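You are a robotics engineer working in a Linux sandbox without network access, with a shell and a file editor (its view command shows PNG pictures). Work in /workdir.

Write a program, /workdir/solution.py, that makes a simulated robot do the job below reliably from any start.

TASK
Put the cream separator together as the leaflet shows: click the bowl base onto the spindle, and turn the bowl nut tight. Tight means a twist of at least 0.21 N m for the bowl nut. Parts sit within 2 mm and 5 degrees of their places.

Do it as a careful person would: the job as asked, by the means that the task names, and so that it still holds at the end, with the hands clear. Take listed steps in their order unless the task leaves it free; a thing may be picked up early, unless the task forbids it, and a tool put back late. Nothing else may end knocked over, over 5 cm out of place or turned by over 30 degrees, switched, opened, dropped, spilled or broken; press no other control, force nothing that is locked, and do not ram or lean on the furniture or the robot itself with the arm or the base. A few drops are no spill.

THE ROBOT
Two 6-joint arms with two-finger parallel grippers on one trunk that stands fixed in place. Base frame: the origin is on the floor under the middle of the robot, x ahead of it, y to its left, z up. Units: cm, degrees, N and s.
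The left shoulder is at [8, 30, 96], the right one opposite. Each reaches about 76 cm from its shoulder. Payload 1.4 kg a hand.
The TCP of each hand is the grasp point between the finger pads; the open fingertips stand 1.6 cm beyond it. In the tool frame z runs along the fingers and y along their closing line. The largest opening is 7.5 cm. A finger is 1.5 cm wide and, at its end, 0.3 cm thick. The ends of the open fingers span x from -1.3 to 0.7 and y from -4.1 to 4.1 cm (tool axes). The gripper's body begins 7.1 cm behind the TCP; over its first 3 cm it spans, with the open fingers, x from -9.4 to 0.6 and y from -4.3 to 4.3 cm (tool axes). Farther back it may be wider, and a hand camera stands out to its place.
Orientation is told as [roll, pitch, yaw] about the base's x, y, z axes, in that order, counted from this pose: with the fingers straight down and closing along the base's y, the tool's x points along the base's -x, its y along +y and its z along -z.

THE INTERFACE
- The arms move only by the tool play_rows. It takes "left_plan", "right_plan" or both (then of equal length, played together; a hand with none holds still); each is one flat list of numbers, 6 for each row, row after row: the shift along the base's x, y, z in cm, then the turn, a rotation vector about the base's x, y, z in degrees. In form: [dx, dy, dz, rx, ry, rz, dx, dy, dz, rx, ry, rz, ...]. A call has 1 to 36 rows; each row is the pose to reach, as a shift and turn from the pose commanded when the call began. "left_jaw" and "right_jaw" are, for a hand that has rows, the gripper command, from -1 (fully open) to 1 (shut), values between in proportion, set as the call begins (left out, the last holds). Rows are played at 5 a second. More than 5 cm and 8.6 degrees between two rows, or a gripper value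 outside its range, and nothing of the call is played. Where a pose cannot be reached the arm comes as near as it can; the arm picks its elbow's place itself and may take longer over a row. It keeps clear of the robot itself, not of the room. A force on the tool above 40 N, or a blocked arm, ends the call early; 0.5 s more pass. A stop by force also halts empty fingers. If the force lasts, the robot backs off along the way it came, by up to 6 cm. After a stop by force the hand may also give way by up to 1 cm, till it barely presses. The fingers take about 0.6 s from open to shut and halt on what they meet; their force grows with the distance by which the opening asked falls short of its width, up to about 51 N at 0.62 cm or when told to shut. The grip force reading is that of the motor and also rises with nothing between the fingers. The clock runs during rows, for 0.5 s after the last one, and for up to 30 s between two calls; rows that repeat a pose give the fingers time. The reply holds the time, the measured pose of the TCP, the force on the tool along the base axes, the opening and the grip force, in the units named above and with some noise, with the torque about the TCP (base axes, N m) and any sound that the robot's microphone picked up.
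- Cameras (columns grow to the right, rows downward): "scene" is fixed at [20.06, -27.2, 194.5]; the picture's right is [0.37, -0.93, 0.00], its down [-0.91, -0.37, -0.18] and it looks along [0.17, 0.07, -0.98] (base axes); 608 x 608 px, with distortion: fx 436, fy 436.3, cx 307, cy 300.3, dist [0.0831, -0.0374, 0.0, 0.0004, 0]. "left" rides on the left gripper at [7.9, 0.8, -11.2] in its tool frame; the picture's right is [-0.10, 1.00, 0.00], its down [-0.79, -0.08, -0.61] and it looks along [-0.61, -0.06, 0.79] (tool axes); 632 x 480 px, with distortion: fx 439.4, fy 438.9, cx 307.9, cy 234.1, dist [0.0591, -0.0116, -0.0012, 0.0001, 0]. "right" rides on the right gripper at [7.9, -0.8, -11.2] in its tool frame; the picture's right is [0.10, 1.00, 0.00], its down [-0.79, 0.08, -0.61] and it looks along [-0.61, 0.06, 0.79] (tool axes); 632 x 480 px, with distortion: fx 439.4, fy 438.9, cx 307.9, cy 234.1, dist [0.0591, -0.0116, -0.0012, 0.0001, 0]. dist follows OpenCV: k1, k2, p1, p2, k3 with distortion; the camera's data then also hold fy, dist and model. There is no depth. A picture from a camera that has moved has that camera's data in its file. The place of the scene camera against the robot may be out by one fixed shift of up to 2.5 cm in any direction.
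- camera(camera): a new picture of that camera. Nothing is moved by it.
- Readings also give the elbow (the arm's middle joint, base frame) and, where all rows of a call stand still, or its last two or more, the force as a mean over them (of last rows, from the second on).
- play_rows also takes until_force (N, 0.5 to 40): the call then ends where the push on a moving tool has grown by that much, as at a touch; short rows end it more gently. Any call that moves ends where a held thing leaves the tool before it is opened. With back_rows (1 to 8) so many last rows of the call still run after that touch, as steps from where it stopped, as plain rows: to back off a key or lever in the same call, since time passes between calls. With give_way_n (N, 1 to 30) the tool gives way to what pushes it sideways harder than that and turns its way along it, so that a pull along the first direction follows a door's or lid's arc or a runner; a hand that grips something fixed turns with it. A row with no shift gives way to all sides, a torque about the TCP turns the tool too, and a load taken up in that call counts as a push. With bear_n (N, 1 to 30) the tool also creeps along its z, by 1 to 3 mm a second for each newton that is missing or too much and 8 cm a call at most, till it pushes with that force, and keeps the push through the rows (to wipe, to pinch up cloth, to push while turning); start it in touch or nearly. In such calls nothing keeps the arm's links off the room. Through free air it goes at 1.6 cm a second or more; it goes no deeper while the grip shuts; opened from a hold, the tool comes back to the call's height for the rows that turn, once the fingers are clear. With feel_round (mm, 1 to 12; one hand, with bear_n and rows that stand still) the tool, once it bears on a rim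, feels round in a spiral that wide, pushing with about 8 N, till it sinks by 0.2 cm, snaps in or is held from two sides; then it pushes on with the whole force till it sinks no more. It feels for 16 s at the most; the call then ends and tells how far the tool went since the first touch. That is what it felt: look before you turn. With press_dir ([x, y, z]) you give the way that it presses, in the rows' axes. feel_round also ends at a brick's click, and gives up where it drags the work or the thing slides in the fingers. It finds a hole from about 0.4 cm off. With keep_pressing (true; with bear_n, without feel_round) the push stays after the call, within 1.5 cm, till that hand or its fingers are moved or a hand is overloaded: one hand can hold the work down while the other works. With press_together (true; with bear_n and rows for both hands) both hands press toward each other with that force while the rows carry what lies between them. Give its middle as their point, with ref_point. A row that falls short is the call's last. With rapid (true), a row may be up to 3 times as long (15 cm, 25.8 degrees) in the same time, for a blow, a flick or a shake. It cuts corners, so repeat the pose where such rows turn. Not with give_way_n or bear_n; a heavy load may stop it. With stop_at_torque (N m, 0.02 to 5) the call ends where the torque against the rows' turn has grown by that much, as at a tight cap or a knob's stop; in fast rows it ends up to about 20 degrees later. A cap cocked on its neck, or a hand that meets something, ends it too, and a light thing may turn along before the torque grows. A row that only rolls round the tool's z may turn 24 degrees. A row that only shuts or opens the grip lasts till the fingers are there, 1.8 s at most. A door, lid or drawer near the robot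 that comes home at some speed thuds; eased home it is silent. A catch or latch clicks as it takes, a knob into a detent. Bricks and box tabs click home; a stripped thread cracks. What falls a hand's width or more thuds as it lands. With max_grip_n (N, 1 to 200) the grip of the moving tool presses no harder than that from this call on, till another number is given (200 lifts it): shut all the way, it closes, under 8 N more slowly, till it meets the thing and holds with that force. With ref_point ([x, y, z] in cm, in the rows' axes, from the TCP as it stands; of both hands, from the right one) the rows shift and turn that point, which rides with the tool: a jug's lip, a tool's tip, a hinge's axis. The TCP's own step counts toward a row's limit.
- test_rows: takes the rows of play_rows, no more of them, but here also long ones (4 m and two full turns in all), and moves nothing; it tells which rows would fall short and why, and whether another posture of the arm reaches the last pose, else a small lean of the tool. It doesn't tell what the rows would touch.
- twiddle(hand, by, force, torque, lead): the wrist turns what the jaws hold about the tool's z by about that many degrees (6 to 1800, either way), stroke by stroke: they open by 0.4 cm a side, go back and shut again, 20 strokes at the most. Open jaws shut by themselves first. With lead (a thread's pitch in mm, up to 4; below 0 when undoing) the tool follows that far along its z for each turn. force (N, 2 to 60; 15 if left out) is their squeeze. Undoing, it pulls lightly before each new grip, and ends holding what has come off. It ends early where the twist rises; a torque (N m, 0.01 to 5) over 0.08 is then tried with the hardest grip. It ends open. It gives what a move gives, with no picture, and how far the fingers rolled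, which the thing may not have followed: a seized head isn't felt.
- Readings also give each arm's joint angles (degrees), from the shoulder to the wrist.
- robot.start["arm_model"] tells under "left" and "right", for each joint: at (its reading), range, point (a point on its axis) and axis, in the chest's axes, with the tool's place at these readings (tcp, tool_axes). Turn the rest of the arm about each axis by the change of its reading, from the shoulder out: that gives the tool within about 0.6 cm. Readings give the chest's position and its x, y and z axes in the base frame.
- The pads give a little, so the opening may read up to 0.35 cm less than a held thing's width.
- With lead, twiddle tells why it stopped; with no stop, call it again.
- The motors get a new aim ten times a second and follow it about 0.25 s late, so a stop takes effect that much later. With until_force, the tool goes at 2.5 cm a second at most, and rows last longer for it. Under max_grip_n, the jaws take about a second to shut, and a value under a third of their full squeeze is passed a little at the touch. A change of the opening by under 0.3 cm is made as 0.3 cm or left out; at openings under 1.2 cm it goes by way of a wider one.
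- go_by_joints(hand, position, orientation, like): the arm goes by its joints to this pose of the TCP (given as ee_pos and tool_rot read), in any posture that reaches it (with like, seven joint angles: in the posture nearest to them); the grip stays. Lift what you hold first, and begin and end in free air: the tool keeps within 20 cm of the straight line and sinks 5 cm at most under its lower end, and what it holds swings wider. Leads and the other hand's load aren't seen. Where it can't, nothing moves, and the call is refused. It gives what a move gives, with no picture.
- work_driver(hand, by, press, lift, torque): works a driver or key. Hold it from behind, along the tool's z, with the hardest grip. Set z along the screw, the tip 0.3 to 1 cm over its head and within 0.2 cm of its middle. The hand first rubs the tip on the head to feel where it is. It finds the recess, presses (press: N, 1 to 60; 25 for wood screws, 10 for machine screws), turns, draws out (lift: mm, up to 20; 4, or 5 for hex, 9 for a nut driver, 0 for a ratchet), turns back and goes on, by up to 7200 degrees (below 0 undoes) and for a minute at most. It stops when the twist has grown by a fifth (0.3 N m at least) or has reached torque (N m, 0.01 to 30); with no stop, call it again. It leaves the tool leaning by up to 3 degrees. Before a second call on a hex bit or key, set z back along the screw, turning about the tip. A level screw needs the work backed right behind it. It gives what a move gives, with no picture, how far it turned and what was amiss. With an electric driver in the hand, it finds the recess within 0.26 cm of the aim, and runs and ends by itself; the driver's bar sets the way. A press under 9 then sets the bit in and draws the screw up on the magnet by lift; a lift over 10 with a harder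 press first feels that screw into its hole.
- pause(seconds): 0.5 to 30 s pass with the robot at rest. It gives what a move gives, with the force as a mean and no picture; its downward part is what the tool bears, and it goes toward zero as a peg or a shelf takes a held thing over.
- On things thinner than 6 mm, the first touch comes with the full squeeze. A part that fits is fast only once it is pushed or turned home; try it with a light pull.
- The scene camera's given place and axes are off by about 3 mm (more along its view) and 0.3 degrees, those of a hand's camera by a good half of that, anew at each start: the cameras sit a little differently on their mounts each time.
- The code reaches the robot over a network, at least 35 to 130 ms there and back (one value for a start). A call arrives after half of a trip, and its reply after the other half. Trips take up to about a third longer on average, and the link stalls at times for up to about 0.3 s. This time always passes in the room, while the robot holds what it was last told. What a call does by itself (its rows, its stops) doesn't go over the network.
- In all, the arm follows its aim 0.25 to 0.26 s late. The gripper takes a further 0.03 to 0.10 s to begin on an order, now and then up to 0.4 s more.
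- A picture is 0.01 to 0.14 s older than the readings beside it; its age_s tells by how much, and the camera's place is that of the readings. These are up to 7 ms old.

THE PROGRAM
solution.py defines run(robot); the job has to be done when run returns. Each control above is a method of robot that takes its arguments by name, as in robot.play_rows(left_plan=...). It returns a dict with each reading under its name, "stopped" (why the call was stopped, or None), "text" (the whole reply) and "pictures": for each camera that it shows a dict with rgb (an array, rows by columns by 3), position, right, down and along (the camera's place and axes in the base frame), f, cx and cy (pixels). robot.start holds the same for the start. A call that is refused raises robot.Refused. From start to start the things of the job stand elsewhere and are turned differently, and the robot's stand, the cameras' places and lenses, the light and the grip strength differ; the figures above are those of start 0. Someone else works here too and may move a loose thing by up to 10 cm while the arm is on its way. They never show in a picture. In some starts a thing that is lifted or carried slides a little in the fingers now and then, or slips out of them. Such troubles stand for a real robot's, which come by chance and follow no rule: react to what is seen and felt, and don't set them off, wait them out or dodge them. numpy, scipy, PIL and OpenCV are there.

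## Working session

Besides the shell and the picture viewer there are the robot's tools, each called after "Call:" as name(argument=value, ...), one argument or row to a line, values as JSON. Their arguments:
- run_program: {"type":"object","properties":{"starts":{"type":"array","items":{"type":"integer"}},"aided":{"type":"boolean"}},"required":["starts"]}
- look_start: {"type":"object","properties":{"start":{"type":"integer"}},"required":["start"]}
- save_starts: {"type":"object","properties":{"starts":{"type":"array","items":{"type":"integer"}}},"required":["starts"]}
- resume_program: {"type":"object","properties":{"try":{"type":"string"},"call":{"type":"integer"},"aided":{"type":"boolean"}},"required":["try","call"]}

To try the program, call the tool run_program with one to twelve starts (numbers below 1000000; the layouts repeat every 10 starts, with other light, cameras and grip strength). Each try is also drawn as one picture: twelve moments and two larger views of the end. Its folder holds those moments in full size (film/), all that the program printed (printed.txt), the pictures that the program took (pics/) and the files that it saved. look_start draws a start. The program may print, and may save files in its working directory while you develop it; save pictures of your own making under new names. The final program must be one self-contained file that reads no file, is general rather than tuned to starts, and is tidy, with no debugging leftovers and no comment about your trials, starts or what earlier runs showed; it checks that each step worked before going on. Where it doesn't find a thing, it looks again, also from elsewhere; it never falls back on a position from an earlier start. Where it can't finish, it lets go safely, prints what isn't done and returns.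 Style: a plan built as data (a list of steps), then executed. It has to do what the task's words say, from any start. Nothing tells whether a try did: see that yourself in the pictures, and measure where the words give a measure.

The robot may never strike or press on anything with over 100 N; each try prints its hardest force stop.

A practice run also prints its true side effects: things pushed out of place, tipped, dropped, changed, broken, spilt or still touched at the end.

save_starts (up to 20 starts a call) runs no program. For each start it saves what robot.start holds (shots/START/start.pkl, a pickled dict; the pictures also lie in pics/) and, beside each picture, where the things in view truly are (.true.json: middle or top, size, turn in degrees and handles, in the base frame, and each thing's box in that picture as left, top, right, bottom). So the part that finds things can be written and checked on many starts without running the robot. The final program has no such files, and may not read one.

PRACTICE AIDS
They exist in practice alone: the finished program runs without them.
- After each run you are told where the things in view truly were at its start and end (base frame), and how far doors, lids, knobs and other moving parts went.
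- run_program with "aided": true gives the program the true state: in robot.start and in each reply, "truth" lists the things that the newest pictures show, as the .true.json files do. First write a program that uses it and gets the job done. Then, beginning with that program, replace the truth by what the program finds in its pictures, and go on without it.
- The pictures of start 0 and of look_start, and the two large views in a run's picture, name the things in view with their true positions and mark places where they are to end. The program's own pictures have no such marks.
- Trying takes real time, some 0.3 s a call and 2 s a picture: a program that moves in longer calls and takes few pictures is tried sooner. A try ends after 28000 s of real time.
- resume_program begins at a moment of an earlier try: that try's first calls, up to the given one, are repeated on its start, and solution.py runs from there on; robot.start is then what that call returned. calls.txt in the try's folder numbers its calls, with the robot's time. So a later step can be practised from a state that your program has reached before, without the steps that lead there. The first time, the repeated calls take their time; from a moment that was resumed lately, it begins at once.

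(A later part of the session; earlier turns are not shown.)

```bash
cd /workdir && ls && wc -l src/*.py && cat src/d_arm.py
```

```text
__pycache__
ba0.py
ba1.pkl
ba1.py
ba2.py
ba3.pkl
ba3.py
build.py
cfg.py
cfg_inject.py
chan.pkl
col.py
crop.py
crops.py
cz.py
devlib.py
devpre.py
devrun.py
dv.py
e1.py
e10.py
e11.py
e12.py
e2.py
e3.py
e4.py
e5.py
e6.py
e7.py
e8.py
e9.py
ed.py
err1.py
err2.py
err3.py
errdata.pkl
fin.py
final_a.py
find20.pkl
find25.pkl
fingers.py
fl.py
fz.py
geo.py
gt.pkl
hough.py
hough_peg.py
hs.py
kin.py
la.sh
late.sh
leaf.py
lg.sh
lint.py
low.py
ls.py
m1.txt
m2.txt
main.py
main_old.py
mock.py
nut.sh
pegfit.py
pics
poses.py
poses0.pkl
poses12.pkl
poses2.pkl
poses22.pkl
prof0.py
prof1.py
ps.py
raw.py
replay.py
runs
seals.py
sh.py
shots
sl2.py
slips.py
solution.py
src
src_bak1
src_bak10
src_bak2
src_bak3
src_bak4
src_bak5
src_bak6
src_bak7
src_bak8
src_bak9
start0
t_104.py
t_ask2.py
t_askew.py
t_askplan.py
t_block.py
t_body.py
t_chan.py
t_chan2.py
t_chan3.py
t_col.py
t_col2.py
t_drift.py
t_dropsim.py
t_dy.py
t_dy2.py
t_elbow.py
t_fall.py
t_find.py
t_fing.py
t_hold.py
t_hook.py
t_lag.py
t_load.py
t_load2.py
t_map.py
t_mem.py
t_nov.py
t_plan.py
t_push.py
t_right.py
t_route.py
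t_seal.py
t_study.py
t_under.py
t_w.py
t_yaw.py
tape.py
tile.py
under.pkl
v
vis.py
yaws.py
   106 src/a_geometry.py
   227 src/b_shapes.py
   423 src/c_picture.py
   425 src/d_arm.py
   293 src/e_world.py
   390 src/f_plan.py
   668 src/g_job.py
  2532 total
# ---------------------------------------------------------------- the arms

class Belief:
    """One Gaussian over everything uncertain: the arms' flaws, the scene camera's and the things' places."""

    def __init__(self):
        self.mean, self.cov = np.zeros(0), np.zeros((0, 0))

    def add(self, mean, cov):
        cells = np.arange(len(mean)) + len(self.mean)
        self.mean, self.cov = np.append(self.mean, mean), np.pad(self.cov, (0, len(mean)))
        self.cov[np.ix_(cells, cells)] = cov
        return cells

    def copy(self):
        return self.mean.copy(), self.cov.copy()

    def blur(self, cells, spread, keep=1.0):
        self.mean[cells] *= keep
        self.cov[cells] *= keep
        self.cov[:, cells] *= keep
        self.cov[cells, cells] += np.square(spread)

    def set(self, cells, mean, spread, like=None):
        """Gives cells a new value that is as sure as other cells are, less a spread of its own."""
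        self.cov[cells] = 0 if like is None else self.cov[like]
        self.cov[:, cells] = 0 if like is None else self.cov[:, like]
        self.mean[cells] = mean
        self.blur(cells, spread)


class Chain:
    """An arm's geometry.

    Its flaws are a shift and turn at each joint and at the tool, a drift of the tool, and how far the
    joints sag under the arm's weight.
    """
    WEIGHTS = ((1, 1.2), (2, 1.0), (3, 0.5), (5, 0.8))

    def __init__(self, start, side):
        model = start["arm_model"][side]
        chest = frame(squared_up(start["chest axes"]), start["chest position"])
        real = self.real = [i for i, axis in enumerate(model["axis"]) if any(axis)]
        self.home, self.limits = np.array(model["at"])[real], np.array(model["range"], float)[real]
        self.limits[2, 0] = max(self.limits[2, 0], 22)
        axes = np.array(model["axis"])[real] @ chest[:3, :3].T
        self.axes = axes / length(axes)[:, None]
        self.pivots = carry(chest, np.vstack([np.array(model["point"])[real], model["tcp"]]))
        self.tool = frame(chest[:3, :3] @ squared_up(model["tool_axes"]), self.pivots[6])

    def doubt(self):
        """The covariance of the flaws before anything is seen."""
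        cov = np.diag(np.square([.5, .5, .6, .7, .7, .7] + [.1, .1, .1, .25, .25, .25] * 5
                                + [.15, .15, .15, 1, 1, 1] + list(DRIFT) + [0, .12, .2, .5, .5, 0]))
        for i, axis in enumerate(self.axes):
            cov[6 * i + 3:6 * i + 6, 6 * i + 3:6 * i + 6] += np.outer(axis, axis) * 1.7 ** 2
        return cov

    def links(self, joints, flaws=None):
        """How the pieces before each joint, and the tool, are moved from where they are in the model."""
        def about(turn, pivot, shift=0):
            return frame(turn, pivot - turn @ pivot + shift)

        if flaws is not None:
            joints = joints + flaws[48:] * self.loads(joints)
            bends = flaws[:42].reshape(7, 6)
        turns = spin(self.axes * (joints - self.home)[..., None])
        motion, motions = np.broadcast_to(np.eye(4), joints.shape[:-1] + (4, 4)), []
        for i, pivot in enumerate(self.pivots):
            if flaws is not None:
                motion = motion @ about(spin(bends[i, 3:]), pivot, bends[i, :3])
            motions.append(motion)
            if i < 6:
                motion = motion @ about(turns[..., i, :, :], pivot)
        return np.stack(motions, -3)

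    def hinges(self, links):
        pivots = (links[..., :3, :3] @ self.pivots[..., None])[..., 0] + links[..., :3, 3]
        return pivots, (links[..., :6, :3, :3] @ self.axes[..., None])[..., 0]

    def loads(self, joints):
        """The torque of the arm's weight about each joint, N m."""
        pivots, axes = self.hinges(self.links(joints))
        total = 0
        for i, mass in self.WEIGHTS:
            levers = pivots[..., i:i + 2, :].mean(-2, keepdims=True) - pivots[..., :6, :]
            total = total + (np.cross(levers, -0.098 * mass * UP) * axes).sum(-1) * (np.arange(6) <= i)
        return total

    def pose(self, joints, flaws=None):
        pose = self.links(joints, flaws)[..., 6, :, :] @ self.tool
        return pose if flaws is None else nudged(pose, flaws[42:48])

    def rates(self, joints):
        """The tool's shift and turn for a degree of each joint, one joint to a row."""
        pivots, axes = self.hinges(self.links(joints))
        return np.concatenate([np.radians(np.cross(axes, pivots[..., 6:, :] - pivots[..., :6, :])), axes], -1)

    def flaw_rates(self, joints, flaws):
        """How each flaw shifts and turns the tool about the base's origin, one flaw to a row."""
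        links = self.links(joints, flaws)
        pivots, axes = self.hinges(links)
        rows = []
        for turn, pivot in zip([*links[:, :3, :3], np.eye(3)], [*pivots, pivots[6]]):
            rows += [np.c_[turn.T, np.zeros((3, 3))], np.c_[np.radians(np.cross(pivot, turn.T)), turn.T]]
        rows.append(np.c_[np.radians(np.cross(pivots[:6], axes)), axes] * self.loads(joints)[:, None])
        return np.vstack(rows)

    def solve(self, poses, seed, flaws=None):
        """The joints for tool poses, and how far short they fall."""
        joints = np.broadcast_to(seed, poses.shape[:-2] + (6,)).astype(float)
        weight = np.array([1, 1, 1, .35, .35, .35])
        for _ in range(25):
            miss = step_between(self.pose(joints, flaws), poses) * weight
            if length(miss).max() < 1e-3:
                break
            rates = self.rates(joints) * weight
            normal = rates @ np.swapaxes(rates, -1, -2) + 1e-4 * np.eye(6)
            step = np.linalg.solve(normal, rates @ miss[..., None])[..., 0]
            held = (joints <= self.limits[:, 0]) & (step < 0) | (joints >= self.limits[:, 1]) & (step > 0)
            step = np.linalg.solve(normal + 1e3 * held[..., None] * np.eye(6), rates @ miss[..., None])[..., 0]
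            step /= np.maximum(np.abs(step).max(-1, keepdims=True) / 25, 1)
            joints = np.clip(joints + step, *self.limits.T)
        return joints, length(miss)


DRIFT = np.array([.05, .05, .05, .1, .1, .1])
LAG = np.array([.46, .81, .31, .39, .40, .33])      # degrees by which friction keeps each joint behind
PLAY = np.array([.6, 0, 0, 0, 0, 0])                # the share of that lag which a joint's reading hides
MOST_BIAS = np.array([1.6, 1.6, 1.6, 5, 4, 4])      # the most that a joint is aimed off to make up for its sag
STIFFNESS = np.array([80, 80, 80, 10, 10, 10])      # N m for a radian
SIDEWAYS = [0, 4, 5]                                # the joints that rest while the tool goes up or down
FULL_OPENING = 7.5
# A finger in the tool frame, with y counted from its pad: its outline as the hand's camera sees it ...
FINGER_LINES = [[(.71, 2.37, -5), (.70, .74, -1.1), (.70, .26, 1.6), (.69, 0, 1.59)],
                [(-.44, 0, 1.6), (-1.73, 0, .12), (-3.66, 0, -2.8)]]
# ... and its sections: z, least x and thickness. Its greatest x is the same all along.
FINGER_SECTIONS = np.array([(1.6, -.5, .28), (0, -2, .55), (-1.1, -3.1, .75), (-2.8, -4.8, 1.45), (-4.6, -9, 2.2),
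                            (-6.2, -9, 2.6)])
FINGER_BACK = 0.7


def finger_points(opening, heights, across):
    """Points round both fingers' sections at heights along the tool's z: finger, height, point, xyz."""
    back, thickness = (np.interp(heights, FINGER_SECTIONS[::-1, 0], FINGER_SECTIONS[::-1, i]) for i in (1, 2))
    corners = [np.stack(np.broadcast_arrays(x, opening / 2 + y, heights), -1)
               for x in np.linspace(FINGER_BACK, back, across) for y in (0, thickness)]
    return np.stack(corners, 1) * np.array([[1, 1, 1], [1, -1, 1]])[:, None, None]


def finger_spheres(tools, opening):
    """Spheres that hold the fingers, for each pose of the tool."""
    points = finger_points(opening, np.r_[1.6:-1.5:-.5, -2:-6.3:-.7], 8).reshape(-1, 3)
    return spheres_at(carry(tools, points), 0.02 * (1.6 - points[:, 2]))


class Stopped(Trouble):
    """A move that the robot ended early."""


class Arm:
    """One arm with its camera. Poses are true ones, as far as the belief knows the arm's flaws."""

    def __init__(self, robot, side, belief):
        self.robot, self.side, self.belief = robot, side, belief
        self.chain = Chain(robot.start, side)
        self.cells = belief.add(np.zeros(54), self.chain.doubt())
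        self.aim = self.wish = self.looked = self.angles(robot.start)
        self.read(robot.start)
        self.mount = np.linalg.inv(self.told(robot.start)) @ Picture(robot.start["pictures"][side]).pose
        self.fingers, self.finger_fits = np.eye(4), []
        self.ways, self.bias = np.zeros((2, 6))
        self.load, self.grip, self.slipped = None, None, False
        self.hold, self.pads = None, None       # the load's pose in the tool frame, and the point about which it can turn

    @property
    def flaws(self):
        return self.belief.mean[self.cells]

    @property
    def foot(self):
        """The point of the tool that has to be in place: the foot of its load, or else the TCP."""
        return self.hold[:3, 3] if self.load else np.zeros(3)

    def told(self, reading):
        axes = Rotation.from_euler("xyz", reading[self.side + "_tool_rot"], degrees=True).as_matrix()
        return frame(axes @ FINGERS_DOWN, reading[self.side + "_ee_pos"])

    def angles(self, reading):
        """The joints in a reading, as finely as the tool's pose tells them."""
        return self.chain.solve(self.told(reading), np.array(reading[self.side + "_joint angles"])[self.chain.real])[0]

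    def read(self, reading):
        joints = self.angles(reading)
        self.joints = joints - PLAY * np.clip(self.aim - joints, -0.35, 0.35)
        self.opening, self.reading = reading[self.side + "_gripper_width"], reading

    def pose(self, joints=None):
        return self.chain.pose(self.joints if joints is None else joints, self.flaws) @ self.fingers

    def azimuth(self, place):
        return bearing(place - self.chain.pivots[0])

    def distance(self, place):
        return length((place - self.chain.pivots[0])[..., :2])

    def solve(self, poses):
        seed = np.tile([0., 30, 80, 30, 90, 0], poses.shape[:-2] + (1,))
        away = poses[..., :3, 3] - self.chain.pivots[0]
        seed[..., 0] = np.degrees(np.arctan2(away[..., 1], away[..., 0])) * self.chain.axes[0, 2]
        return self.chain.solve(poses @ np.linalg.inv(self.fingers), seed, self.flaws)

    def reaches(self, poses):
        """The joints for poses, and which of these lie well within the arm's range."""
        joints, short = self.solve(poses)
        room = np.minimum(joints - self.chain.limits[:, 0], self.chain.limits[:, 1] - joints).min(-1)
        return joints, (short < 0.02) & (room > 6) & (clearance(self.forearm_spheres(joints), [TRUNK]) > -2)

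    # The camera

    def camera_pose(self):
        return self.chain.pose(self.joints, self.flaws) @ self.mount

    def camera_rates(self):
        return self.chain.flaw_rates(self.joints, self.flaws)

    def snap(self):
        """A new picture, with the gripper marked in it."""
        picture = Picture(self.robot.camera(camera=self.side)["pictures"][self.side])
        keep = math.exp(-length(self.joints - self.looked) / 25)
        self.belief.blur(self.cells[42:48], DRIFT * math.sqrt(1.3 - keep ** 2), keep)
        self.belief.blur(self.cells[5:6], 0.08)
        self.looked = self.joints
        picture.pose = self.mount
        if self.load is None and len(self.finger_fits) < 6:
            self.find_fingers(picture)
        for finger in carry(self.fingers, finger_points(self.opening, FINGER_SECTIONS[:, 0], 2)):
            for pair in zip(finger, finger[1:]):
                picture.cover(np.vstack(pair), 3)
        rail = np.array([[FINGER_BACK, y, z] for y in (-7, 7) for z in (-6.0, -9.5)])
        picture.cover(carry(self.fingers, rail), 4)
        picture.pose = self.camera_pose()
        return picture

    def find_fingers(self, picture):
        """Measures where the fingers truly are before the camera."""
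        rows = []
        for line, side in itertools.product(FINGER_LINES, (1, -1)):
            ends = (np.array(line) + [0, self.opening / 2, 0]) * [1, side, 1]
            for start, end in zip(ends, ends[1:]):
                count = max(3, int(length(end - start) / 0.12))
                places = start + np.outer((np.arange(count) + 0.5) / count, end - start)
                rows.append(np.stack(np.broadcast_arrays(places, end - start), 1))
        outline, firmness = np.concatenate(rows), np.diag(1 / np.square([.2, .2, .2, .05, .05, .05]))
        pose = self.fingers
        for reach in (12, 9, 6, 4, 3, 2, 2):
            info, draw, share = picture.pull(placed(outline, pose), reach, pose[:3, 3])
            pose = nudged(pose, np.linalg.solve(info + firmness, draw - firmness @ step_between(np.eye(4), pose)))
        if share > 0.55:
            self.finger_fits.append(step_between(np.eye(4), pose))
            self.fingers = nudged(np.eye(4), np.median(self.finger_fits, 0))

    def hand_spheres(self, tools):
        """Spheres that hold the palm, the camera on its rod and the wrist, for each pose of the tool."""
        palm = [(x, y, -7.2, 1.0) for x in np.arange(-8.6, 0.1, 1.2) for y in np.arange(-4.8, 4.9, 1.2)]
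        wrist = [(-4.4, 0, z, 5.5) for z in (-12.5, -16, -20, -24)]
        rod = [(*(self.mount[:3, 3] * [share, share, 1]), 1.2) for share in (0, .2, .4, .6, .8)]
        hand = np.vstack([palm, wrist, rod, [*self.mount[:3, 3], 2.4]])
        return spheres_at(carry(tools, hand[:, :3]), hand[:, 3])

    def forearm_spheres(self, joints):
        pivots = self.chain.hinges(self.chain.links(joints, self.flaws))[0]
        return spheres_at(np.linspace(pivots[..., 2, :], pivots[..., 3, :], 7, axis=-2), 5.0)

    def body_spheres(self, joints):
        return np.concatenate([self.hand_spheres(self.pose(joints)), self.forearm_spheres(joints)], -2)

    def spheres(self, joints):
        """Spheres that hold the arm and its load."""
        parts = [finger_spheres(self.pose(joints), self.opening), self.body_spheres(joints)]
        if self.load:
            parts.append(spheres_at(carry(self.pose(joints) @ self.hold, self.load.shape.hull()), 0.0))
        return np.concatenate(parts, -2)

    # Moves

    def play(self, path, strains=0, **options):
        """Plays rows of joint angles, each sent ahead by the lag that friction will cause."""
        aims = []
        for joints in path:
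            self.ways = np.clip(self.ways + (joints - self.wish) / 0.15, -1, 1)
            self.wish = joints
            aims.append(joints + LAG * self.ways + self.bias)
        aims = np.array(aims) + strains
        for first in range(0, len(aims), 36):
            self.send(aims[first:first + 36], **options)

    def send(self, aims, **options):
        rows = step_between(self.chain.pose(self.aim), self.chain.pose(aims))
        try:
            reading = self.robot.play_rows(**{self.side + "_plan": rows.ravel().tolist()}, **options)
        except self.robot.Refused as refusal:
            self.wish = self.aim
            raise Trouble(f"a move was refused: {refusal}") from refusal
        short = "out of reach" in reading["text"]
        why = reading["stopped"] or short and "a pose was out of reach"
        self.aim = self.angles(reading) if why else aims[-1]
        self.read(reading)
        if why:
            self.wish, self.ways = self.aim, np.zeros(6)
            self.slipped |= "left the tool" in why
            log("   SHORT" if short else "   ", [line for line in self.reading["text"].splitlines() if "reach" in line])  # DEV
            if short:
                with suppress(self.robot.Refused):
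                    self.read(self.robot.go_by_joints(
                        hand=self.side, position=reading[self.side + "_ee_pos"],
                        orientation=reading[self.side + "_tool_rot"], like=reading[self.side + "_joint angles"]))
            raise Stopped(why)

    def ramp(self, stations, pace=3.0):
        """Rows through joint stations, no more than the pace in centimetres apart."""
        rows = []
        for start, end in zip(stations, stations[1:]):
            way = np.abs(end - start) @ length(self.chain.rates((start + end) / 2)[:, :3])
            turn = np.abs(end - start).sum()
            poses = self.chain.pose(np.linspace(start, end, 2 + int(max(way / 8, turn / 15))))
            steps = step_between(poses[:-1], poses[1:])
            longest = max(length(steps[:, :3]).max(), length(steps[:, 3:]).max() / 2)
            rows += list(np.linspace(start, end, 1 + max(1, math.ceil(longest * len(steps) / pace)))[1:])
        return np.array(rows)

    def run_up(self, pose):
        """The joints from which the tool comes down to a pose with every joint well under way."""
        goal, above = self.solve(raised(pose, np.array([0, 2.5])))[0]
        lead = above - goal
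        lead[SIDEWAYS] = -1
        return goal + np.sign(lead) * np.maximum(np.abs(lead), 1.4)

    def station(self, pose, below):
        """The joints for a pose, with the resting ones set for a height below it, as they will not follow."""
        goal, lower = self.solve(raised(pose, np.array([0, -below])))[0]
        goal[SIDEWAYS] = lower[SIDEWAYS]
        return goal

    def miss(self, goal):
        """How far the foot is from where the joints of the goal would put it; height counts less."""
        return length((carry(self.pose(), self.foot) - carry(self.pose(goal), self.foot)) * [1, 1, 0.25])

    def settle(self, pose, below, within_cm):
        """Comes to a pose from above, again and again, till the foot is truly over its place."""
        goal, start = self.station(pose, below), self.run_up(pose)
        for attempt in range(8):
            self.play(np.vstack([self.ramp([self.wish, start], 1.5), np.linspace(start, goal, 6), goal]))
            error = np.clip(goal - self.joints, -1, 1)
            log("   settle", carry(self.pose(), self.foot) - carry(self.pose(goal), self.foot), "err", error, "bias", self.bias)  # DEV
            if self.miss(goal) < within_cm * (1 + 0.12 * attempt):
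                break
            if attempt and (np.abs(goal - self.joints) > MOST_BIAS + 1.5).any():
                raise Trouble("the hand is held up")
            self.learn(error * max(0.8 - 0.2 * attempt, 0.35))

    def learn(self, error):
        self.bias = np.clip(self.bias + error, -MOST_BIAS, MOST_BIAS)

    def slide(self, *goals, pace=0.5):
        """Goes straight up or down through poses, with the resting joints slack."""
        poses = [self.pose(self.wish)]
        for goal in goals:
            way = step_between(poses[-1], goal)
            count = max(2, math.ceil(length(way[:3]) / pace))
            poses += list(nudged(poses[-1], np.outer(np.minimum(np.arange(1, count + 2) / count, 1), way)))
        path = self.solve(np.array(poses[1:]))[0]
        path[:, SIDEWAYS] = self.wish[SIDEWAYS]
        self.ways[SIDEWAYS] = 0
        self.play(path)

    def offset(self, pose):
        """How far the foot is from where the pose would have it: outward, to the left and up."""
        return (carry(self.pose(), self.foot) - carry(pose, self.foot)) @ spin(UP * self.azimuth(pose[:3, 3]))

    def trim(self, pose, within_cm, height_cm):
        """Bobs straight up and down again till the foot is neither too far out nor too high or low."""
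        for attempt in range(6):
            out, _, up = self.offset(pose)
            log("   trim", self.offset(pose), "err", self.wish - self.joints)  # DEV
            if max(abs(out) / within_cm, abs(up) / height_cm) < 1 + 0.15 * attempt:
                break
            error = np.clip(self.wish - self.joints, -1, 1)
            error[SIDEWAYS] = 0
            self.learn(0.4 * error)
            self.slide(raised(pose, 1.5), pose, pace=0.4)

    def jaws(self, opening, force=200, rows=2):
        """Sets the fingers to an opening, pressing no harder than the force."""
        command = float(np.clip(1 - 2 * opening / FULL_OPENING, -1, 1))
        self.send(np.tile(self.aim, (rows, 1)), max_grip_n=force, **{self.side + "_jaw": command})

    def strain(self, joints, push):
        """How far beyond its place each joint must be aimed for the tool to push down with a force."""
        return -np.degrees(np.degrees(self.chain.rates(joints)[..., 2]) / 100 * push / STIFFNESS)

    def press(self, force, sink=0):
        """Pushes straight down on what the tool touches, up to a force, and eases off where that may have sunk to."""
        rest = self.solve(raised(self.pose(self.wish), -sink))[0]
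        strain = self.strain(rest, force)
        count = len(self.ramp([self.wish, rest + strain], 1.8))
        rising, falling = np.linspace(0, 1, count + 1)[1:], np.linspace(1, 0, count // 2 + 2)
        path = np.vstack([self.wish + np.outer(rising, rest - self.wish), np.tile(rest, (len(falling) + 1, 1))])
        with suppress(Stopped):
            self.play(path, np.outer([*rising, *falling, 0], strain))

    def sweep(self, poses, push=0, **options):
        """Goes through poses that lie close together, pushing down on the way."""
        path = self.solve(poses)[0]
        path = np.vstack([self.ramp([self.wish, path[0]], 1.5), path, path[-1], path[-1]])
        pushes = np.full((len(path), 1), float(push))
        pushes[[0, -1]] *= [[0.5], [0]]
        self.play(path, self.strain(path, pushes), **options)

    def twist(self, point):
        """The torque that the tool meets about an upright axis through a point, against a clockwise turn."""
        lever = (self.pose()[:3, 3] - point) / 100
        return self.reading[self.side + "_torque"][2] + np.cross(lever, self.reading[self.side + "_ft_force"])[2]
```

```bash
cd /workdir && cat src/g_job.py
```

```text
# ---------------------------------------------------------------- the job

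@dataclass
class Step:
    """One part of the leaflet. Heights are those of its foot above the table."""
    kind: str
    onto: str               # the part that centres it
    seat: float
    mouth: float            # where it first has to fit
    hover: float            # where it is lined up
    within: float = 0.07    # and how closely
    yaw: float = 0          # counted from the crank
    drop: float = 0         # how far above its seat the fingers have to let it go
    play: bool = True       # whether it has any on the part that centres it
    hidden: bool = False    # whether it goes out of sight on its way down
    unguided: bool = False  # whether it has to be centred by eye
    held: str = None        # what is done before they do
    finish: str = None      # what brings it home after that


DISCS = 7
PLAN = [
    Step("bowl base", "drive unit", 8.24, 9.5, 10.4, held="click"),
    Step("bowl seal", "bowl base", 8.98, 10.2, 18.9, drop=1.3, finish="push_seal"),
    Step("milk distributor", "bowl base", 9.92, 17.9, 18.9),
    *[Step("cone disc", "bowl base", 10.37 + .415 * i, 14.2, 18.9, .14, drop=.8) for i in range(DISCS)],
    Step("top disc", "bowl base", 10.37 + .415 * DISCS, 14.2, 18.9, .1),
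    Step("bowl hood", "bowl base", 9.5, 11.2, 18.9),
    Step("bowl nut", "bowl base", 16.72, 17.95, 19.4, drop=1.1, held="start_thread", finish="tighten"),
    Step("bowl guard", "drive unit", 7.83, 8.45, 18.8),
    Step("skim spout", "bowl guard", 12.83, 13.3, 18.8, yaw=120),
    Step("cream spout", "skim spout", 14.83, 16.15, 18.8, yaw=-120),
    Step("float chamber", "cream spout", 16.75, 17.25, 18.8),
    Step("milk float", "float chamber", 18.73, 21.25, 22.1, unguided=True),
    Step("milk tank", "float chamber", 20.68, 21.25, 22.4),
    Step("tank stopper", "milk tank", 21.42, 23.2, 24.2, drop=1.1, play=False, hidden=True, held="press_in",
         finish="push_stopper"),
]
PARKED = np.array([-70, 0, 90, 80, 90, 0.])
TRIES = 8
SEATED = np.array([.2, .2, 3, 3])   # how far aside, high, leaning and turned a part may be seen on its seat
TIGHT = 0.32                        # N m as read: the twist asked for and the joints' friction
THREAD = 0.15                       # the nut's way in one turn


class Job:
    """Carries out the steps of the plan."""

    def __init__(self, robot):
        self.world = World(robot)
        self.way_back = None

    # Getting about

    def travel(self, arm, goal):
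        for other in self.world.arms:
            if other is not arm and goal is not PARKED:
                self.park(other)
        stations = route(self.world, arm, goal)
        legs = [arm.ramp(pair) for pair in zip(stations, stations[1:])]
        arm.play(np.vstack([np.vstack([rows, rows[-1]]) for rows in legs] + [goal]))

    def park(self, *arms):
        for arm in arms:
            if np.abs(arm.wish - PARKED).max() > 1:
                self.travel(arm, PARKED)

    def open_hand(self, arm, opening):
        """Sets the empty fingers to an opening; higher up if they would meet something here."""
        for _ in range(3):
            swept = np.vstack([finger_spheres(arm.pose(), width) for width in np.linspace(arm.opening, opening, 8)])
            if clearance(swept, self.world.bodies()) < 0.4:
                arm.slide(raised(arm.pose(), 3))
        arm.jaws(opening)

    def aim(self, arm, target, below, within_cm, thing=None):
        """Brings the tool to the pose that target() gives, looking again till the pictures agree."""
        for attempt in range(5):
            if arm.solve(target())[1] > 0.05:
                raise Trouble("the place is out of reach")
            if not attempt or length(arm.offset(target())) > 2:
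                self.travel(arm, arm.run_up(target()))
            arm.settle(target(), below, within_cm if attempt else 0.3)
            self.look(arm, thing)
            miss = arm.miss(arm.station(target(), below))
            log("  aim", attempt, miss)  # DEV
            if miss < within_cm * (1.3 + 0.3 * attempt):
                return
        raise Trouble("the hand does not come to rest over its place")

    # Seeing

    def survey(self):
        """Finds the parts in the scene picture, then looks them over with each hand."""
        world = self.world
        self.park(*world.arms)
        picture, close_ups = world.scene.snap(), []
        world.overview = picture
        wanted = ["drive unit"] + [step.kind for step in PLAN]
        hits = {kind: search(picture, kind, levels_of(kind)[0], *WORK_AREA) for kind in set(wanted)}
        for kind, place in share_out(wanted, hits):
            world.enter(picture, world.add(kind), place, 3.0)
            wanted.remove(kind)
        world.study(picture, world.scene, 0.1, rough=False)
        picture.layers.clear()
        dev_picture(world, picture)  # DEV
        world.front = min((thing.place[0] for thing in world.standing()), default=35)
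        for arm in world.arms[::-1]:
            azimuths = [arm.azimuth(thing.place) for thing in world.standing() if arm.distance(thing.place) < 66] or [0]
            for i, azimuth in enumerate(np.linspace(min(azimuths) + 8, max(azimuths) - 8, 5)[::-1]):
                reach, height, pitch = ((36, 97, 0), (46, 95, 22))[i % 2]
                place = arm.chain.pivots[0] * [1, 1, 0] + turned((reach, height), math.radians(azimuth))
                self.travel(arm, arm.solve(pitched(place, azimuth, pitch))[0])
                close_ups.append(world.look(arm)[0])
                close_ups[-1].layers.clear()
        for thing in world.things: log(thing.kind, thing.place, thing.yaw, thing.seen)  # DEV
        for part in [world.add(kind) for kind in wanted] + world.standing():
            if part.kind in PARTS and not part.seen:
                with suppress(Trouble):
                    self.find(part)
        if not world.drive.standing:
            raise Trouble("the drive unit is not to be seen")
        world.square_drive(close_ups)

    def find(self, part, seat=None):
        """Looks for a part where it was last, where the scene picture suggests, on its seat and all over the table."""
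        world, last = self.world, part.place * [1, 1, 0] + TABLE * UP
        known = part.place.any()
        if known and self.seek(part, last):
            return
        self.park(*world.arms)
        picture = world.scene.snap()
        hits = [hit for level in levels_of(part.kind) for hit in search(picture, part.kind, level, *WORK_AREA)]
        hits = distinct(open_hits(part.shape.radius, hits, world.taken(part, {})))
        places = [place for _, place in hits[:3]]
        if known:
            places = [*world.newcomers(picture, part)[:3], *places[:1], last]
            log("NOVEL", part.kind, places)  # DEV
            if any(self.seek(part, place) or self.seek_askew(part, place) for place in places):
                return
            if seat and self.seek_askew(part, seat.place - UP):
                return
            places = []
        places += [np.array([world.front + x, y, TABLE]) for y in range(-75, 40, 22) for x in (6, 26)]
        if not any(self.seek(part, place) for place in places):
            raise Trouble(f"the {part.kind} is not to be found")

    def seek(self, part, place):
        """Looks for a part that stands on the table or on its stand round a place. Returns whether it is found."""
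        world = self.world
        for _ in range(3):
            view = viewpoint(world, part, np.append(place[:2], TABLE))
            log("FIND", part.kind, place, bool(view))  # DEV
            if not view:
                break
            self.travel(*view)
            part.standing = False
            picture, shares = world.look(view[0])
            world.spot(picture, part, place, shares)
            if not part.standing:
                break
            world.look(view[0])
            if length((part.place - place)[:2]) < 3:
                return True
            place = part.place
        return False

    def seek_askew(self, part, place):
        """Looks from three sides for a part that lies anyhow near a place. Returns whether it is found."""
        part.standing, pictures = False, []
        for aside in (0, -40, 40):
            view = viewpoint(self.world, part, place + UP, aside)
            if view:
                self.travel(*view)
                pictures.append(self.world.look(view[0])[0])
        log("ASKEW", part.kind, place, len(pictures))  # DEV
        if len(pictures) > 1:
            self.world.spot_askew(pictures, part, place)
        return part.standing

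    def look(self, arm, thing=None):
        """Takes a picture, and makes sure of the part in the hand and of the thing that the hand is going for."""
        expected = thing and thing.pose
        picture, shares = self.world.look(arm)
        if arm.load:
            self.see_load(arm, picture)
        if thing:
            moved = length(step_between(expected, thing.pose) / [2, 2, .7, 1, 1, 15]) > 1
            thing.seen = not moved and (shares.get(thing, 0) > 0.38 or self.lies_askew(picture, thing))
            if not thing.seen:
                raise Trouble(f"the {thing.kind} is not where it was")
        return picture

    def lies_askew(self, picture, part):
        """Whether a part shows tipped on its stand."""
        if not part.stand:
            return False
        pivot, leans = part.place + UP, turned((14, 0), np.linspace(0, 2 * math.pi, 8, False))
        guesses = swayed(part.pose, pivot, np.c_[0 * leans, leans])
        pose, share = picture.best_fit(part.shape, guesses, 0.7, self.world.bodies(part), pivot, SITTING)
        log("  askew", share, step_between(part.pose, pose))  # DEV
        return share > 0.55

    def see_load(self, arm, picture):
        """Measures how the part lies in the hand, where it may have slid."""
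        part, tool, others = arm.load, arm.pose(), self.world.bodies(arm.load)
        shown, whole = (len(picture.outline(part.shape, tool @ arm.hold, bodies)) for bodies in (others, []))
        if shown < whole / 2:
            return
        grip, turn, expected = arm.grip, np.kron(np.eye(2), tool[:3, :3]), tool @ arm.hold
        spread = turn @ np.diag(np.square([.25, .06, .25, grip.wobble, 5, grip.wobble])) @ turn.T
        pads, across = carry(tool, arm.pads), tool[:3, 1]
        downs = [0, -0.3, 0.3, *np.arange(0.8, part.shape.height - GRIPS[part.kind].low, 0.8), 0.6]
        slides = [[0, 0, -down, *across * tilt] for down in downs for tilt in (0, -12, 12, -26, 26)]
        slides += [[0, 0, 0, *np.cross(across, expected[:3, 2]) * grip.wobble * lean] for lean in (-1.6, 1.6)]
        guesses = swayed(expected, pads, slides)
        pose, share = picture.best_fit(part.shape, guesses, 0.52 + grip.wobble / 40, others, pads, spread)
        log("  load", share, "moved", step_between(arm.hold, np.linalg.inv(tool) @ pose), "tilt", tilt_of(pose), "opening", arm.opening)  # DEV
        if share < 0.36:
            raise Trouble(f"the {part.kind} is not to be seen in the hand")
        arm.hold = np.linalg.inv(tool) @ pose

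    def inspect(self, arm, part, seat):
        """Measures how a part sits on its seat: its shift and turn from there. Returns whether it was seen.

        Without an arm, or if that one does not see the part, it is looked at from a step back.
        """
        world, spouted = self.world, bool(part.shape.blocks)
        for attempt in range(3):
            if arm is None or spouted or seat.hidden or attempt:
                view = viewpoint(world, part, carry(part.pose, np.array([6 * spouted, 0, 1 + 2 * attempt])))
                if view:
                    self.travel(*view)
                    arm = view[0]
            if arm is None:
                continue
            picture = self.look(arm)
            yaw = part.yaw + facing(picture, part.shape, part.pose, 30)
            guesses = [upright(part.place, yaw)] + [
                nudged(upright(seat.place, yaw), np.array([0, 0, height, *lean, 0]))
                for height in (0, .5, 1, seat.mouth) for lean in ((0, 0), (8, 0), (-8, 0), (0, 8), (0, -8))]
            pose, share = picture.best_fit(part.shape, guesses, 0.55, world.bodies(part), part.place, SITTING,
                                           seat.place[2] - 0.3)
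            part.tint = picture.tint(part.shape, pose, world.bodies(part))
            part.miss = step_between(upright(seat.place, seat.yaw if spouted else yaw), pose)
            log("  left", part.place - seat.place, share, part.miss, "tint", part.tint); dev_truth(world, part, pose)  # DEV
            if share > 0.5 - 0.05 * attempt:
                return True
        return False

    # Handling

    def take(self, part, leg):
        """Grips a part and lifts it clear."""
        world, arm, grip = self.world, leg.arm, leg.grip
        rise = grip.headroom(part)

        def grasp():
            return grip.tool(part.place, part.yaw + leg.heading, leg.pitch, leg.side)

        self.open_hand(arm, grip.opening(grip.gap))
        world.belief.blur(part.cells[:2], 0.15)
        self.aim(arm, lambda: raised(grasp(), rise), rise, 0.11, part)
        arm.slide(grasp())
        if arm.offset(grasp())[2] > 0.7:
            raise Trouble("the fingers are held up")
        arm.trim(grasp(), 0.25, 0.2)
        arm.jaws(0, 6, 9)
        arm.jaws(0, grip.force, 4)
        log("  shut", arm.offset(grasp()), arm.opening, arm.reading[arm.side + "_gripper_force"])  # DEV
        if abs(arm.opening - grip.width) > 0.5:
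            arm.jaws(grip.opening(grip.gap))
            raise Trouble(f"the fingers did not close on the {part.kind}")
        stand, lifted = part.stand, raised(grasp(), max(rise, world.lift_for(part, part.pose)))
        gripped = np.linalg.inv(arm.pose()) @ part.pose
        gripped[1, 3] = gripped[1, 3] if part.askew else -leg.side * grip.aside
        arm.load, arm.grip, arm.hold, arm.slipped = part, grip, gripped, False
        arm.pads = carry(gripped, UP * grip.waist) if part.askew else np.array([0.1, 0, grip.depth])
        part.standing, part.stand, part.handled = False, None, True
        self.way_back = replace(leg, site=stand and stand_site(stand, part.kind), yaw=part.yaw)
        arm.slide(lifted)
        if stand:
            world.jog(stand)
        self.look(arm)
        slid = step_between(gripped, arm.hold)
        crooked = length(slid[:3]) > 1 or abs(slid[4]) > 9 + grip.wobble or length(slid[[3, 5]]) > 8.5
        if crooked and not (part.askew or part.kind in STANDS and len(part.failures) > 1):
            self.way_back.site = None
            raise Trouble(f"the {part.kind} has slid in the fingers")

    def set_aside(self, leg):
        """Stands the part in the hand up on a free spot, or a slender one in its stand."""
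        world, arm, part = self.world, leg.arm, leg.arm.load
        for attempt in range(4):
            onward = plan_set_down(world, leg)
< truncated lines 296-377 >
...f circle(self, leg):
        """Moves a part that has caught on a rim round in a spiral, under a light push, for it to drop in."""
        height, turns = leg.arm.offset(leg.tool(0))[2] - 0.1, np.linspace(0, 3, 28)
        spiral = turned([1, 0], math.pi * (1 + 2 * turns))[:, :2] * (0.15 + 0.08 * turns)[:, None]
        leg.arm.sweep(np.array([leg.tool(height, *shift) for shift in [*spiral, (0, 0)]]), 4)
        log("  circled", leg.arm.offset(leg.tool(0)))  # DEV

    def let_go(self, leg):
        """Opens the fingers and rises clear of the part."""
        arm, site, part = leg.arm, leg.site, leg.arm.load
        pose = arm.pose() @ arm.hold
        arm.load, part.stand = None, site.stand
        part.put(site.place, bearing(pose[:, 0]), [.1, .1, .06, 2], site.anchor)
        arm.jaws(leg.grip.opening(leg.grip.slack))
        arm.slide(raised(arm.pose(), leg.grip.headroom(part)))

    def draw_near(self, part):
        """Hooks the fingertips into a spout that lies too far off for a grip, and draws it nearer."""
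        if part.askew or not part.shape.blocks:
            part.seen = False
            raise Trouble(f"no grip takes the {part.kind} to its place")
        arm, yaw, pitch = best_hold(self.world, part, SPOUT_HOOK, part.pose)
        ways = [np.linspace(0, turned((far, 0), math.radians(yaw + 180 + aside)), 2 * far)
                for far in (8, 6, 4, 2) for aside in (0, -20, 20)]
        ways = [way for way in ways if room_for(self.world, part, upright(part.place + way, part.yaw)).all()]
        if not ways:
            raise Trouble(f"there is no room to draw the {part.kind} nearer")
        log("DRAW", part.place, ways[0][-1], arm.side, pitch)  # DEV
        self.open_hand(arm, SPOUT_HOOK.width)
        self.aim(arm, lambda: raised(SPOUT_HOOK.tool(part.place, yaw, pitch), 2.5), 2.5, 0.15, part)
        hook = SPOUT_HOOK.tool(part.place, yaw, pitch)
        arm.slide(hook)
        arm.trim(hook, 0.3, 0.2)
        part.seen = False
        arm.sweep(frame(hook[:3, :3], hook[:3, 3] + np.vstack([ways[0], ways[0][-2]])), 1.5)
        part.put(part.place + ways[0][-1], part.yaw, [.5, .5, .03, 10])
        arm.slide(raised(arm.pose(), 3))

    # Bringing parts home

    def click(self, leg):
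        """Presses the bowl base down till its catch is heard."""
        for force in (20, 28, 33):
            leg.arm.press(force)
            log("  press", force, step_between(upright(leg.site.place, leg.yaw), leg.arm.pose() @ leg.arm.hold), leg.arm.reading[leg.arm.side + "_ft_force"])  # DEV
            if "heard" in leg.arm.reading["text"]:
                return
        raise Trouble("the bowl base does not click onto the spindle")

    def reach_for(self, part, seat, grip, height):
        """Brings the fingers down to a part that is on its way home. Returns the arm and the tool's pose."""
        arm, yaw, pitch = best_hold(self.world, part, grip, upright(seat.place + height * UP))

        def tool():
            return grip.tool(seat.place + height * UP, yaw, pitch)

        self.open_hand(arm, grip.opening(grip.gap))
        for attempt in range(1 if grip.gap else 6):
            self.aim(arm, lambda: raised(tool(), 2.2), 1.8, 0.08 if grip.gap else 0.06)
            if not grip.gap:
                arm.slide(raised(tool(), 1.1))
                self.look(arm)
                log("  over it", arm.offset(tool()))  # DEV
                if abs(arm.offset(tool())[1]) < 0.07 + 0.015 * attempt:
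                    break
        arm.slide(tool())
        return arm, tool()

    def push(self, part, seat, grip, height, force):
        """Pushes a part down with the fingertips. Returns whether it is then seen on its seat."""
        arm, tool = self.reach_for(part, seat, grip, height)
        arm.press(force)
        log("  pushed", force, arm.offset(tool))  # DEV
        arm.slide(raised(tool, 2))
        part.put(seat.place, part.yaw, [.1, .1, .3, 2], seat.anchor)
        return self.inspect(arm, part, seat) and part.miss[2] < 0.16 and length(part.miss[3:5]) < 3

    def push_seal(self, seal, seat):
        """Pushes the seal down over the hub. One that has got off its middle has to be put on anew."""
        for force, swing in ((28, 0), (31, 35), (34, -35)):
            if self.push(seal, seat, replace(SEAL_PUSH, swing=swing), 0.2, force) and seal.tint > 0.7:
                return
            if not self.seek_askew(seal, seat.place - 1.5 * UP):
                break
            if length((seal.place - seat.place)[:2]) > 0.3 or tilt_of(seal.pose) > 14:
                break
            if seal.place[2] < seat.place[2] + 0.16 and tilt_of(seal.pose) < 3:
                return
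        seal.fitted = False
        raise Trouble("the bowl seal does not go home")

    def press_in(self, leg):
        """Presses the stopper into its socket bit by bit, so as not to shove the tank aside."""
        arm = leg.arm
        for force in (12, 19, 25, 30):
            for _ in range(3):
                height = arm.offset(leg.tool(0))[2]
                arm.slide(leg.tool(height))
                arm.press(force, np.clip(height, 0, 0.3))
                log("  press", force, arm.offset(leg.tool(0)), tilt_of(arm.pose() @ arm.hold), arm.reading[arm.side + "_ft_force"])  # DEV
                if not 0.1 < arm.offset(leg.tool(0))[2] < height - 0.15:
                    break
            if force >= 25 and arm.offset(leg.tool(0))[2] < 0.15:
                return

    def push_stopper(self, stopper, seat):
        """Pushes the stopper down by its knob if it still stands high."""
        if stopper.miss[2] > 0.16 and not any(
                self.push(stopper, seat, STOPPER_PUSH, stopper.miss[2] - 0.4, force) for force in (28, 33)):
            raise Trouble("the tank stopper does not go home")

    def start_thread(self, leg):
        """Gives the nut a first turn under a push, and makes sure that it is on its thread."""
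        arm = leg.arm
        for _ in range(3):
            poses = np.array([replace(leg, yaw=leg.yaw - turn).tool(0.85) for turn in range(0, 51, 5)])
            with suppress(Stopped):
                arm.sweep(poses[np.cumprod(arm.reaches(poses)[1]) > 0], 6, stop_at_torque=0.25)
            self.look(arm)
            log("  started", arm.offset(leg.tool(0)), tilt_of(arm.pose() @ arm.hold)); dev_truth(self.world, arm.load, arm.pose() @ arm.hold)  # DEV
            if arm.offset(leg.tool(0))[2] < leg.site.mouth - 0.12:
                return
            arm.slide(raised(arm.pose(), 2))
            self.lower(leg)
        raise Trouble("the bowl nut does not go onto its thread")

    def tighten(self, nut, seat):
        """Turns the nut down with a light grip, then bit by bit with a hard one till its twist has been felt twice."""
        world, grip, height = self.world, GRIPS[nut.kind], nut.miss[2]
        arm, tool = self.reach_for(nut, seat, grip, height)
        azimuth, pitch = arm.azimuth(seat.place), 180 - tilt_of(tool)

        def stroke(swings):
            return np.array([grip.tool(seat.place + height * UP, azimuth + swing, pitch) for swing in swings])

        def meets_twist(swings):
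            try:
                arm.sweep(stroke(swings), 4 if height > 0.75 else 2, stop_at_torque=TIGHT)
            except Stopped as stop:
                return "torque" in str(stop)
            log("   twist", swings[-1], arm.twist(seat.place), arm.opening, arm.reading[arm.side + "_gripper_force"], "off", arm.offset(stroke(swings[-1:])[0]))  # DEV
            return arm.twist(seat.place) > TIGHT

        swings = np.linspace(-56, 56, 17)
        joints, reached = arm.reaches(stroke(swings))
        swings = swings[reached & (clearance(arm.body_spheres(joints), world.bodies()) > 1)]
        sink, felt = THREAD * np.ptp(swings) / 360, 0
        for count in range(int(height / sink) + 12):
            dev_state(self)  # DEV
            down = height < 0.04
            arm.jaws(grip.opening(grip.slack), rows=1)
            arm.sweep(stroke(swings[swings > wrap(bearing(arm.pose()[:, 2]) - azimuth) - 5]))
            arm.jaws(0, 48 if down else 12, 1)
            for piece in np.array_split(swings[::-1], len(swings) // 2 if down else 1):
                felt += felt < 2 and meets_twist(piece) and down
            log("  stroke", count, height, "felt", felt)  # DEV
            height = max(height - sink, 0)
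            if count % 4 == 3 or felt == 2:
                nut.put(seat.place + height * UP, nut.yaw, [.03, .03, .12, 2], seat.anchor)
                self.look(arm)
                height = nut.place[2] - seat.place[2]
                log("  nut", height); dev_truth(world, nut, nut.pose)  # DEV
                felt *= height < 0.12
                if felt == 2:
                    break
        arm.jaws(grip.opening(grip.slack))
        arm.slide(raised(arm.pose(), grip.headroom(nut)))
        nut.miss[2] = height
        if felt < 2:
            raise Trouble("the bowl nut does not come tight")

    # The steps

    def move_on(self, part, step, patience):
        """Takes a part one leg further on its way to its seat."""
        world, seat = self.world, self.seat_of(step)
        if not (part.standing and part.seen):
            if length((part.place - seat.place)[:2]) < 3 and self.check(None, part, step, patience):
                return
            self.find(part, seat)
        if part.askew:
            leg = plan_pick_up(world, part)
            log("PICK", part.kind, leg and (leg.arm.side, leg.pitch, leg.side, wrap(part.yaw + leg.heading - leg.arm.azimuth(part.place)), leg.grip))  # DEV
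        else:
            leg = plan_leg(world, part, seat, 15) or plan_leg(world, part, seat, 50)
        if leg is None:
            self.draw_near(part)
            return
        if leg.site: log("LEG", part.kind, leg.arm.side, leg.pitch, leg.side, "swing", wrap(part.yaw + leg.heading - leg.arm.azimuth(part.place)), wrap(leg.yaw + leg.heading - leg.arm.azimuth(leg.site.place)), "to", leg.site.place, "elbow", leg.arm.solve(raised(leg.grip.tool(part.place, part.yaw + leg.heading, leg.pitch, leg.side), 3))[0][2], leg.arm.solve(leg.grip.tool(leg.site.place + leg.site.hover * UP, leg.yaw + leg.heading, leg.pitch, leg.side))[0][2])  # DEV
        try:
            self.take(part, leg)
            if not leg.site:
                self.set_aside(leg)
                return
            self.lower(leg)
            if leg.site is seat and step.held:
                getattr(self, step.held)(leg)
        except Trouble:
            part.failures.append((leg.arm, leg.pitch))
            raise
        self.let_go(leg)
        part.seen = True
        if leg.site is seat and not self.check(leg.arm, part, step, patience):
            raise Trouble(f"the {part.kind} is not to be seen where it was put")

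    def check(self, arm, part, step, patience):
        """Looks whether a part is on its seat, or on its way there for the step's finish. Returns whether it was seen."""
        seat = self.seat_of(step)
        rest = 0.6 * step.drop * bool(step.finish)
        part.put(seat.place + rest * UP, part.yaw, [.1, .1, .06 + rest / 2, 2], seat.anchor)
        part.fitted = True
        part.fitted = part.seen = part.standing = self.inspect(arm, part, seat)
        faults = np.array([length(part.miss[:2]), part.miss[2], length(part.miss[3:5]), abs(part.miss[5])])
        if part.seen and (faults > ([.7, 1.6, 20, 20] if step.finish else SEATED * patience)).any():
            part.fitted = False
            part.put(seat.place + part.miss[:3], seat.yaw + part.miss[5], [.1, .1, .1, 2], seat.anchor)
            raise Trouble(f"the {part.kind} does not sit in its place")
        return part.seen

    def seat_of(self, step):
        """A part's seat: on the middle of the part below it or, if it has play, halfway to the spindle's axis."""
        drive, below = self.world.drive, self.world.standing(step.onto)[0]
        return Site(below, step.seat, step.hover - step.seat, step.mouth - step.seat, step.drop, step.within,
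                    (drive.place - below.place)[:2] / 2 * step.play, drive.yaw + step.yaw, step.hidden, step.unguided)

    def fit(self, step):
        """Does one step of the plan. After a trouble it frees the hands and tries again."""
        world = self.world
        loose = [thing for thing in world.things if thing.kind == step.kind and not thing.fitted]
        part = min(loose, key=lambda thing: (not thing.standing, world.arms[0].distance(thing.place)))
        for attempt in range(TRIES):
            try:
                for _ in range(5):
                    if not part.fitted:
                        self.move_on(part, step, 1 + 0.2 * attempt)
                if not part.fitted:
                    raise Trouble(f"the {part.kind} does not get to its place")
                if step.finish:
                    getattr(self, step.finish)(part, self.seat_of(step))
                return
            except (Trouble, ValueError) as trouble:
                log("TROUBLE", trouble, "" if isinstance(trouble, Trouble) else traceback.format_exc())  # DEV
                for arm in world.arms:
                    self.free(arm)
                if attempt == TRIES - 1:
                    raise Trouble(trouble) from trouble
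                print(f"Trying again, as {trouble}.")

    def put_back(self, arm):
        """Sets the part in the hand back on its stand, or else on a free spot."""
        back = self.way_back
        arm.slide(raised(arm.pose(), self.world.lift_for(arm.load, arm.pose() @ arm.hold)))
        if back.site:
            self.way_back = replace(back, site=None)
            self.lower(back)
            self.let_go(back)
        else:
            self.set_aside(back)

    def free(self, arm):
        """Empties a hand and lifts it clear."""
        world = self.world
        for _ in range(3):
            with suppress(Trouble):
                if arm.load and not arm.slipped:
                    self.put_back(arm)
        if arm.load:
            with suppress(Trouble):
                gap = clearance(arm.spheres(arm.joints), world.bodies(arm.load))
                arm.slide(raised(arm.pose(), -max(gap, 0) * (not arm.slipped)))
            arm.load.put((arm.pose() @ arm.hold)[:3, 3], arm.load.yaw, [3, 3, 3, 10])
            arm.load.standing, arm.load = False, None
            with suppress(Trouble):
                arm.jaws(arm.grip.opening(arm.grip.gap))
        with suppress(Trouble):
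            if clearance(arm.spheres(arm.joints), world.bodies()) < 1.5:
                arm.jaws(arm.opening + 1)
                arm.slide(raised(arm.pose(), 5))


def run(robot):
    job = Job(robot)
    undone = list(PLAN)
    try:
        job.survey()
        while undone:
            job.fit(undone[0])
            del undone[0]
    except Trouble as trouble:
        print(f"Stopped, as {trouble}. Not done: {', '.join(step.kind for step in undone)}.")
    with suppress(Trouble):
        job.park(*job.world.arms)
```

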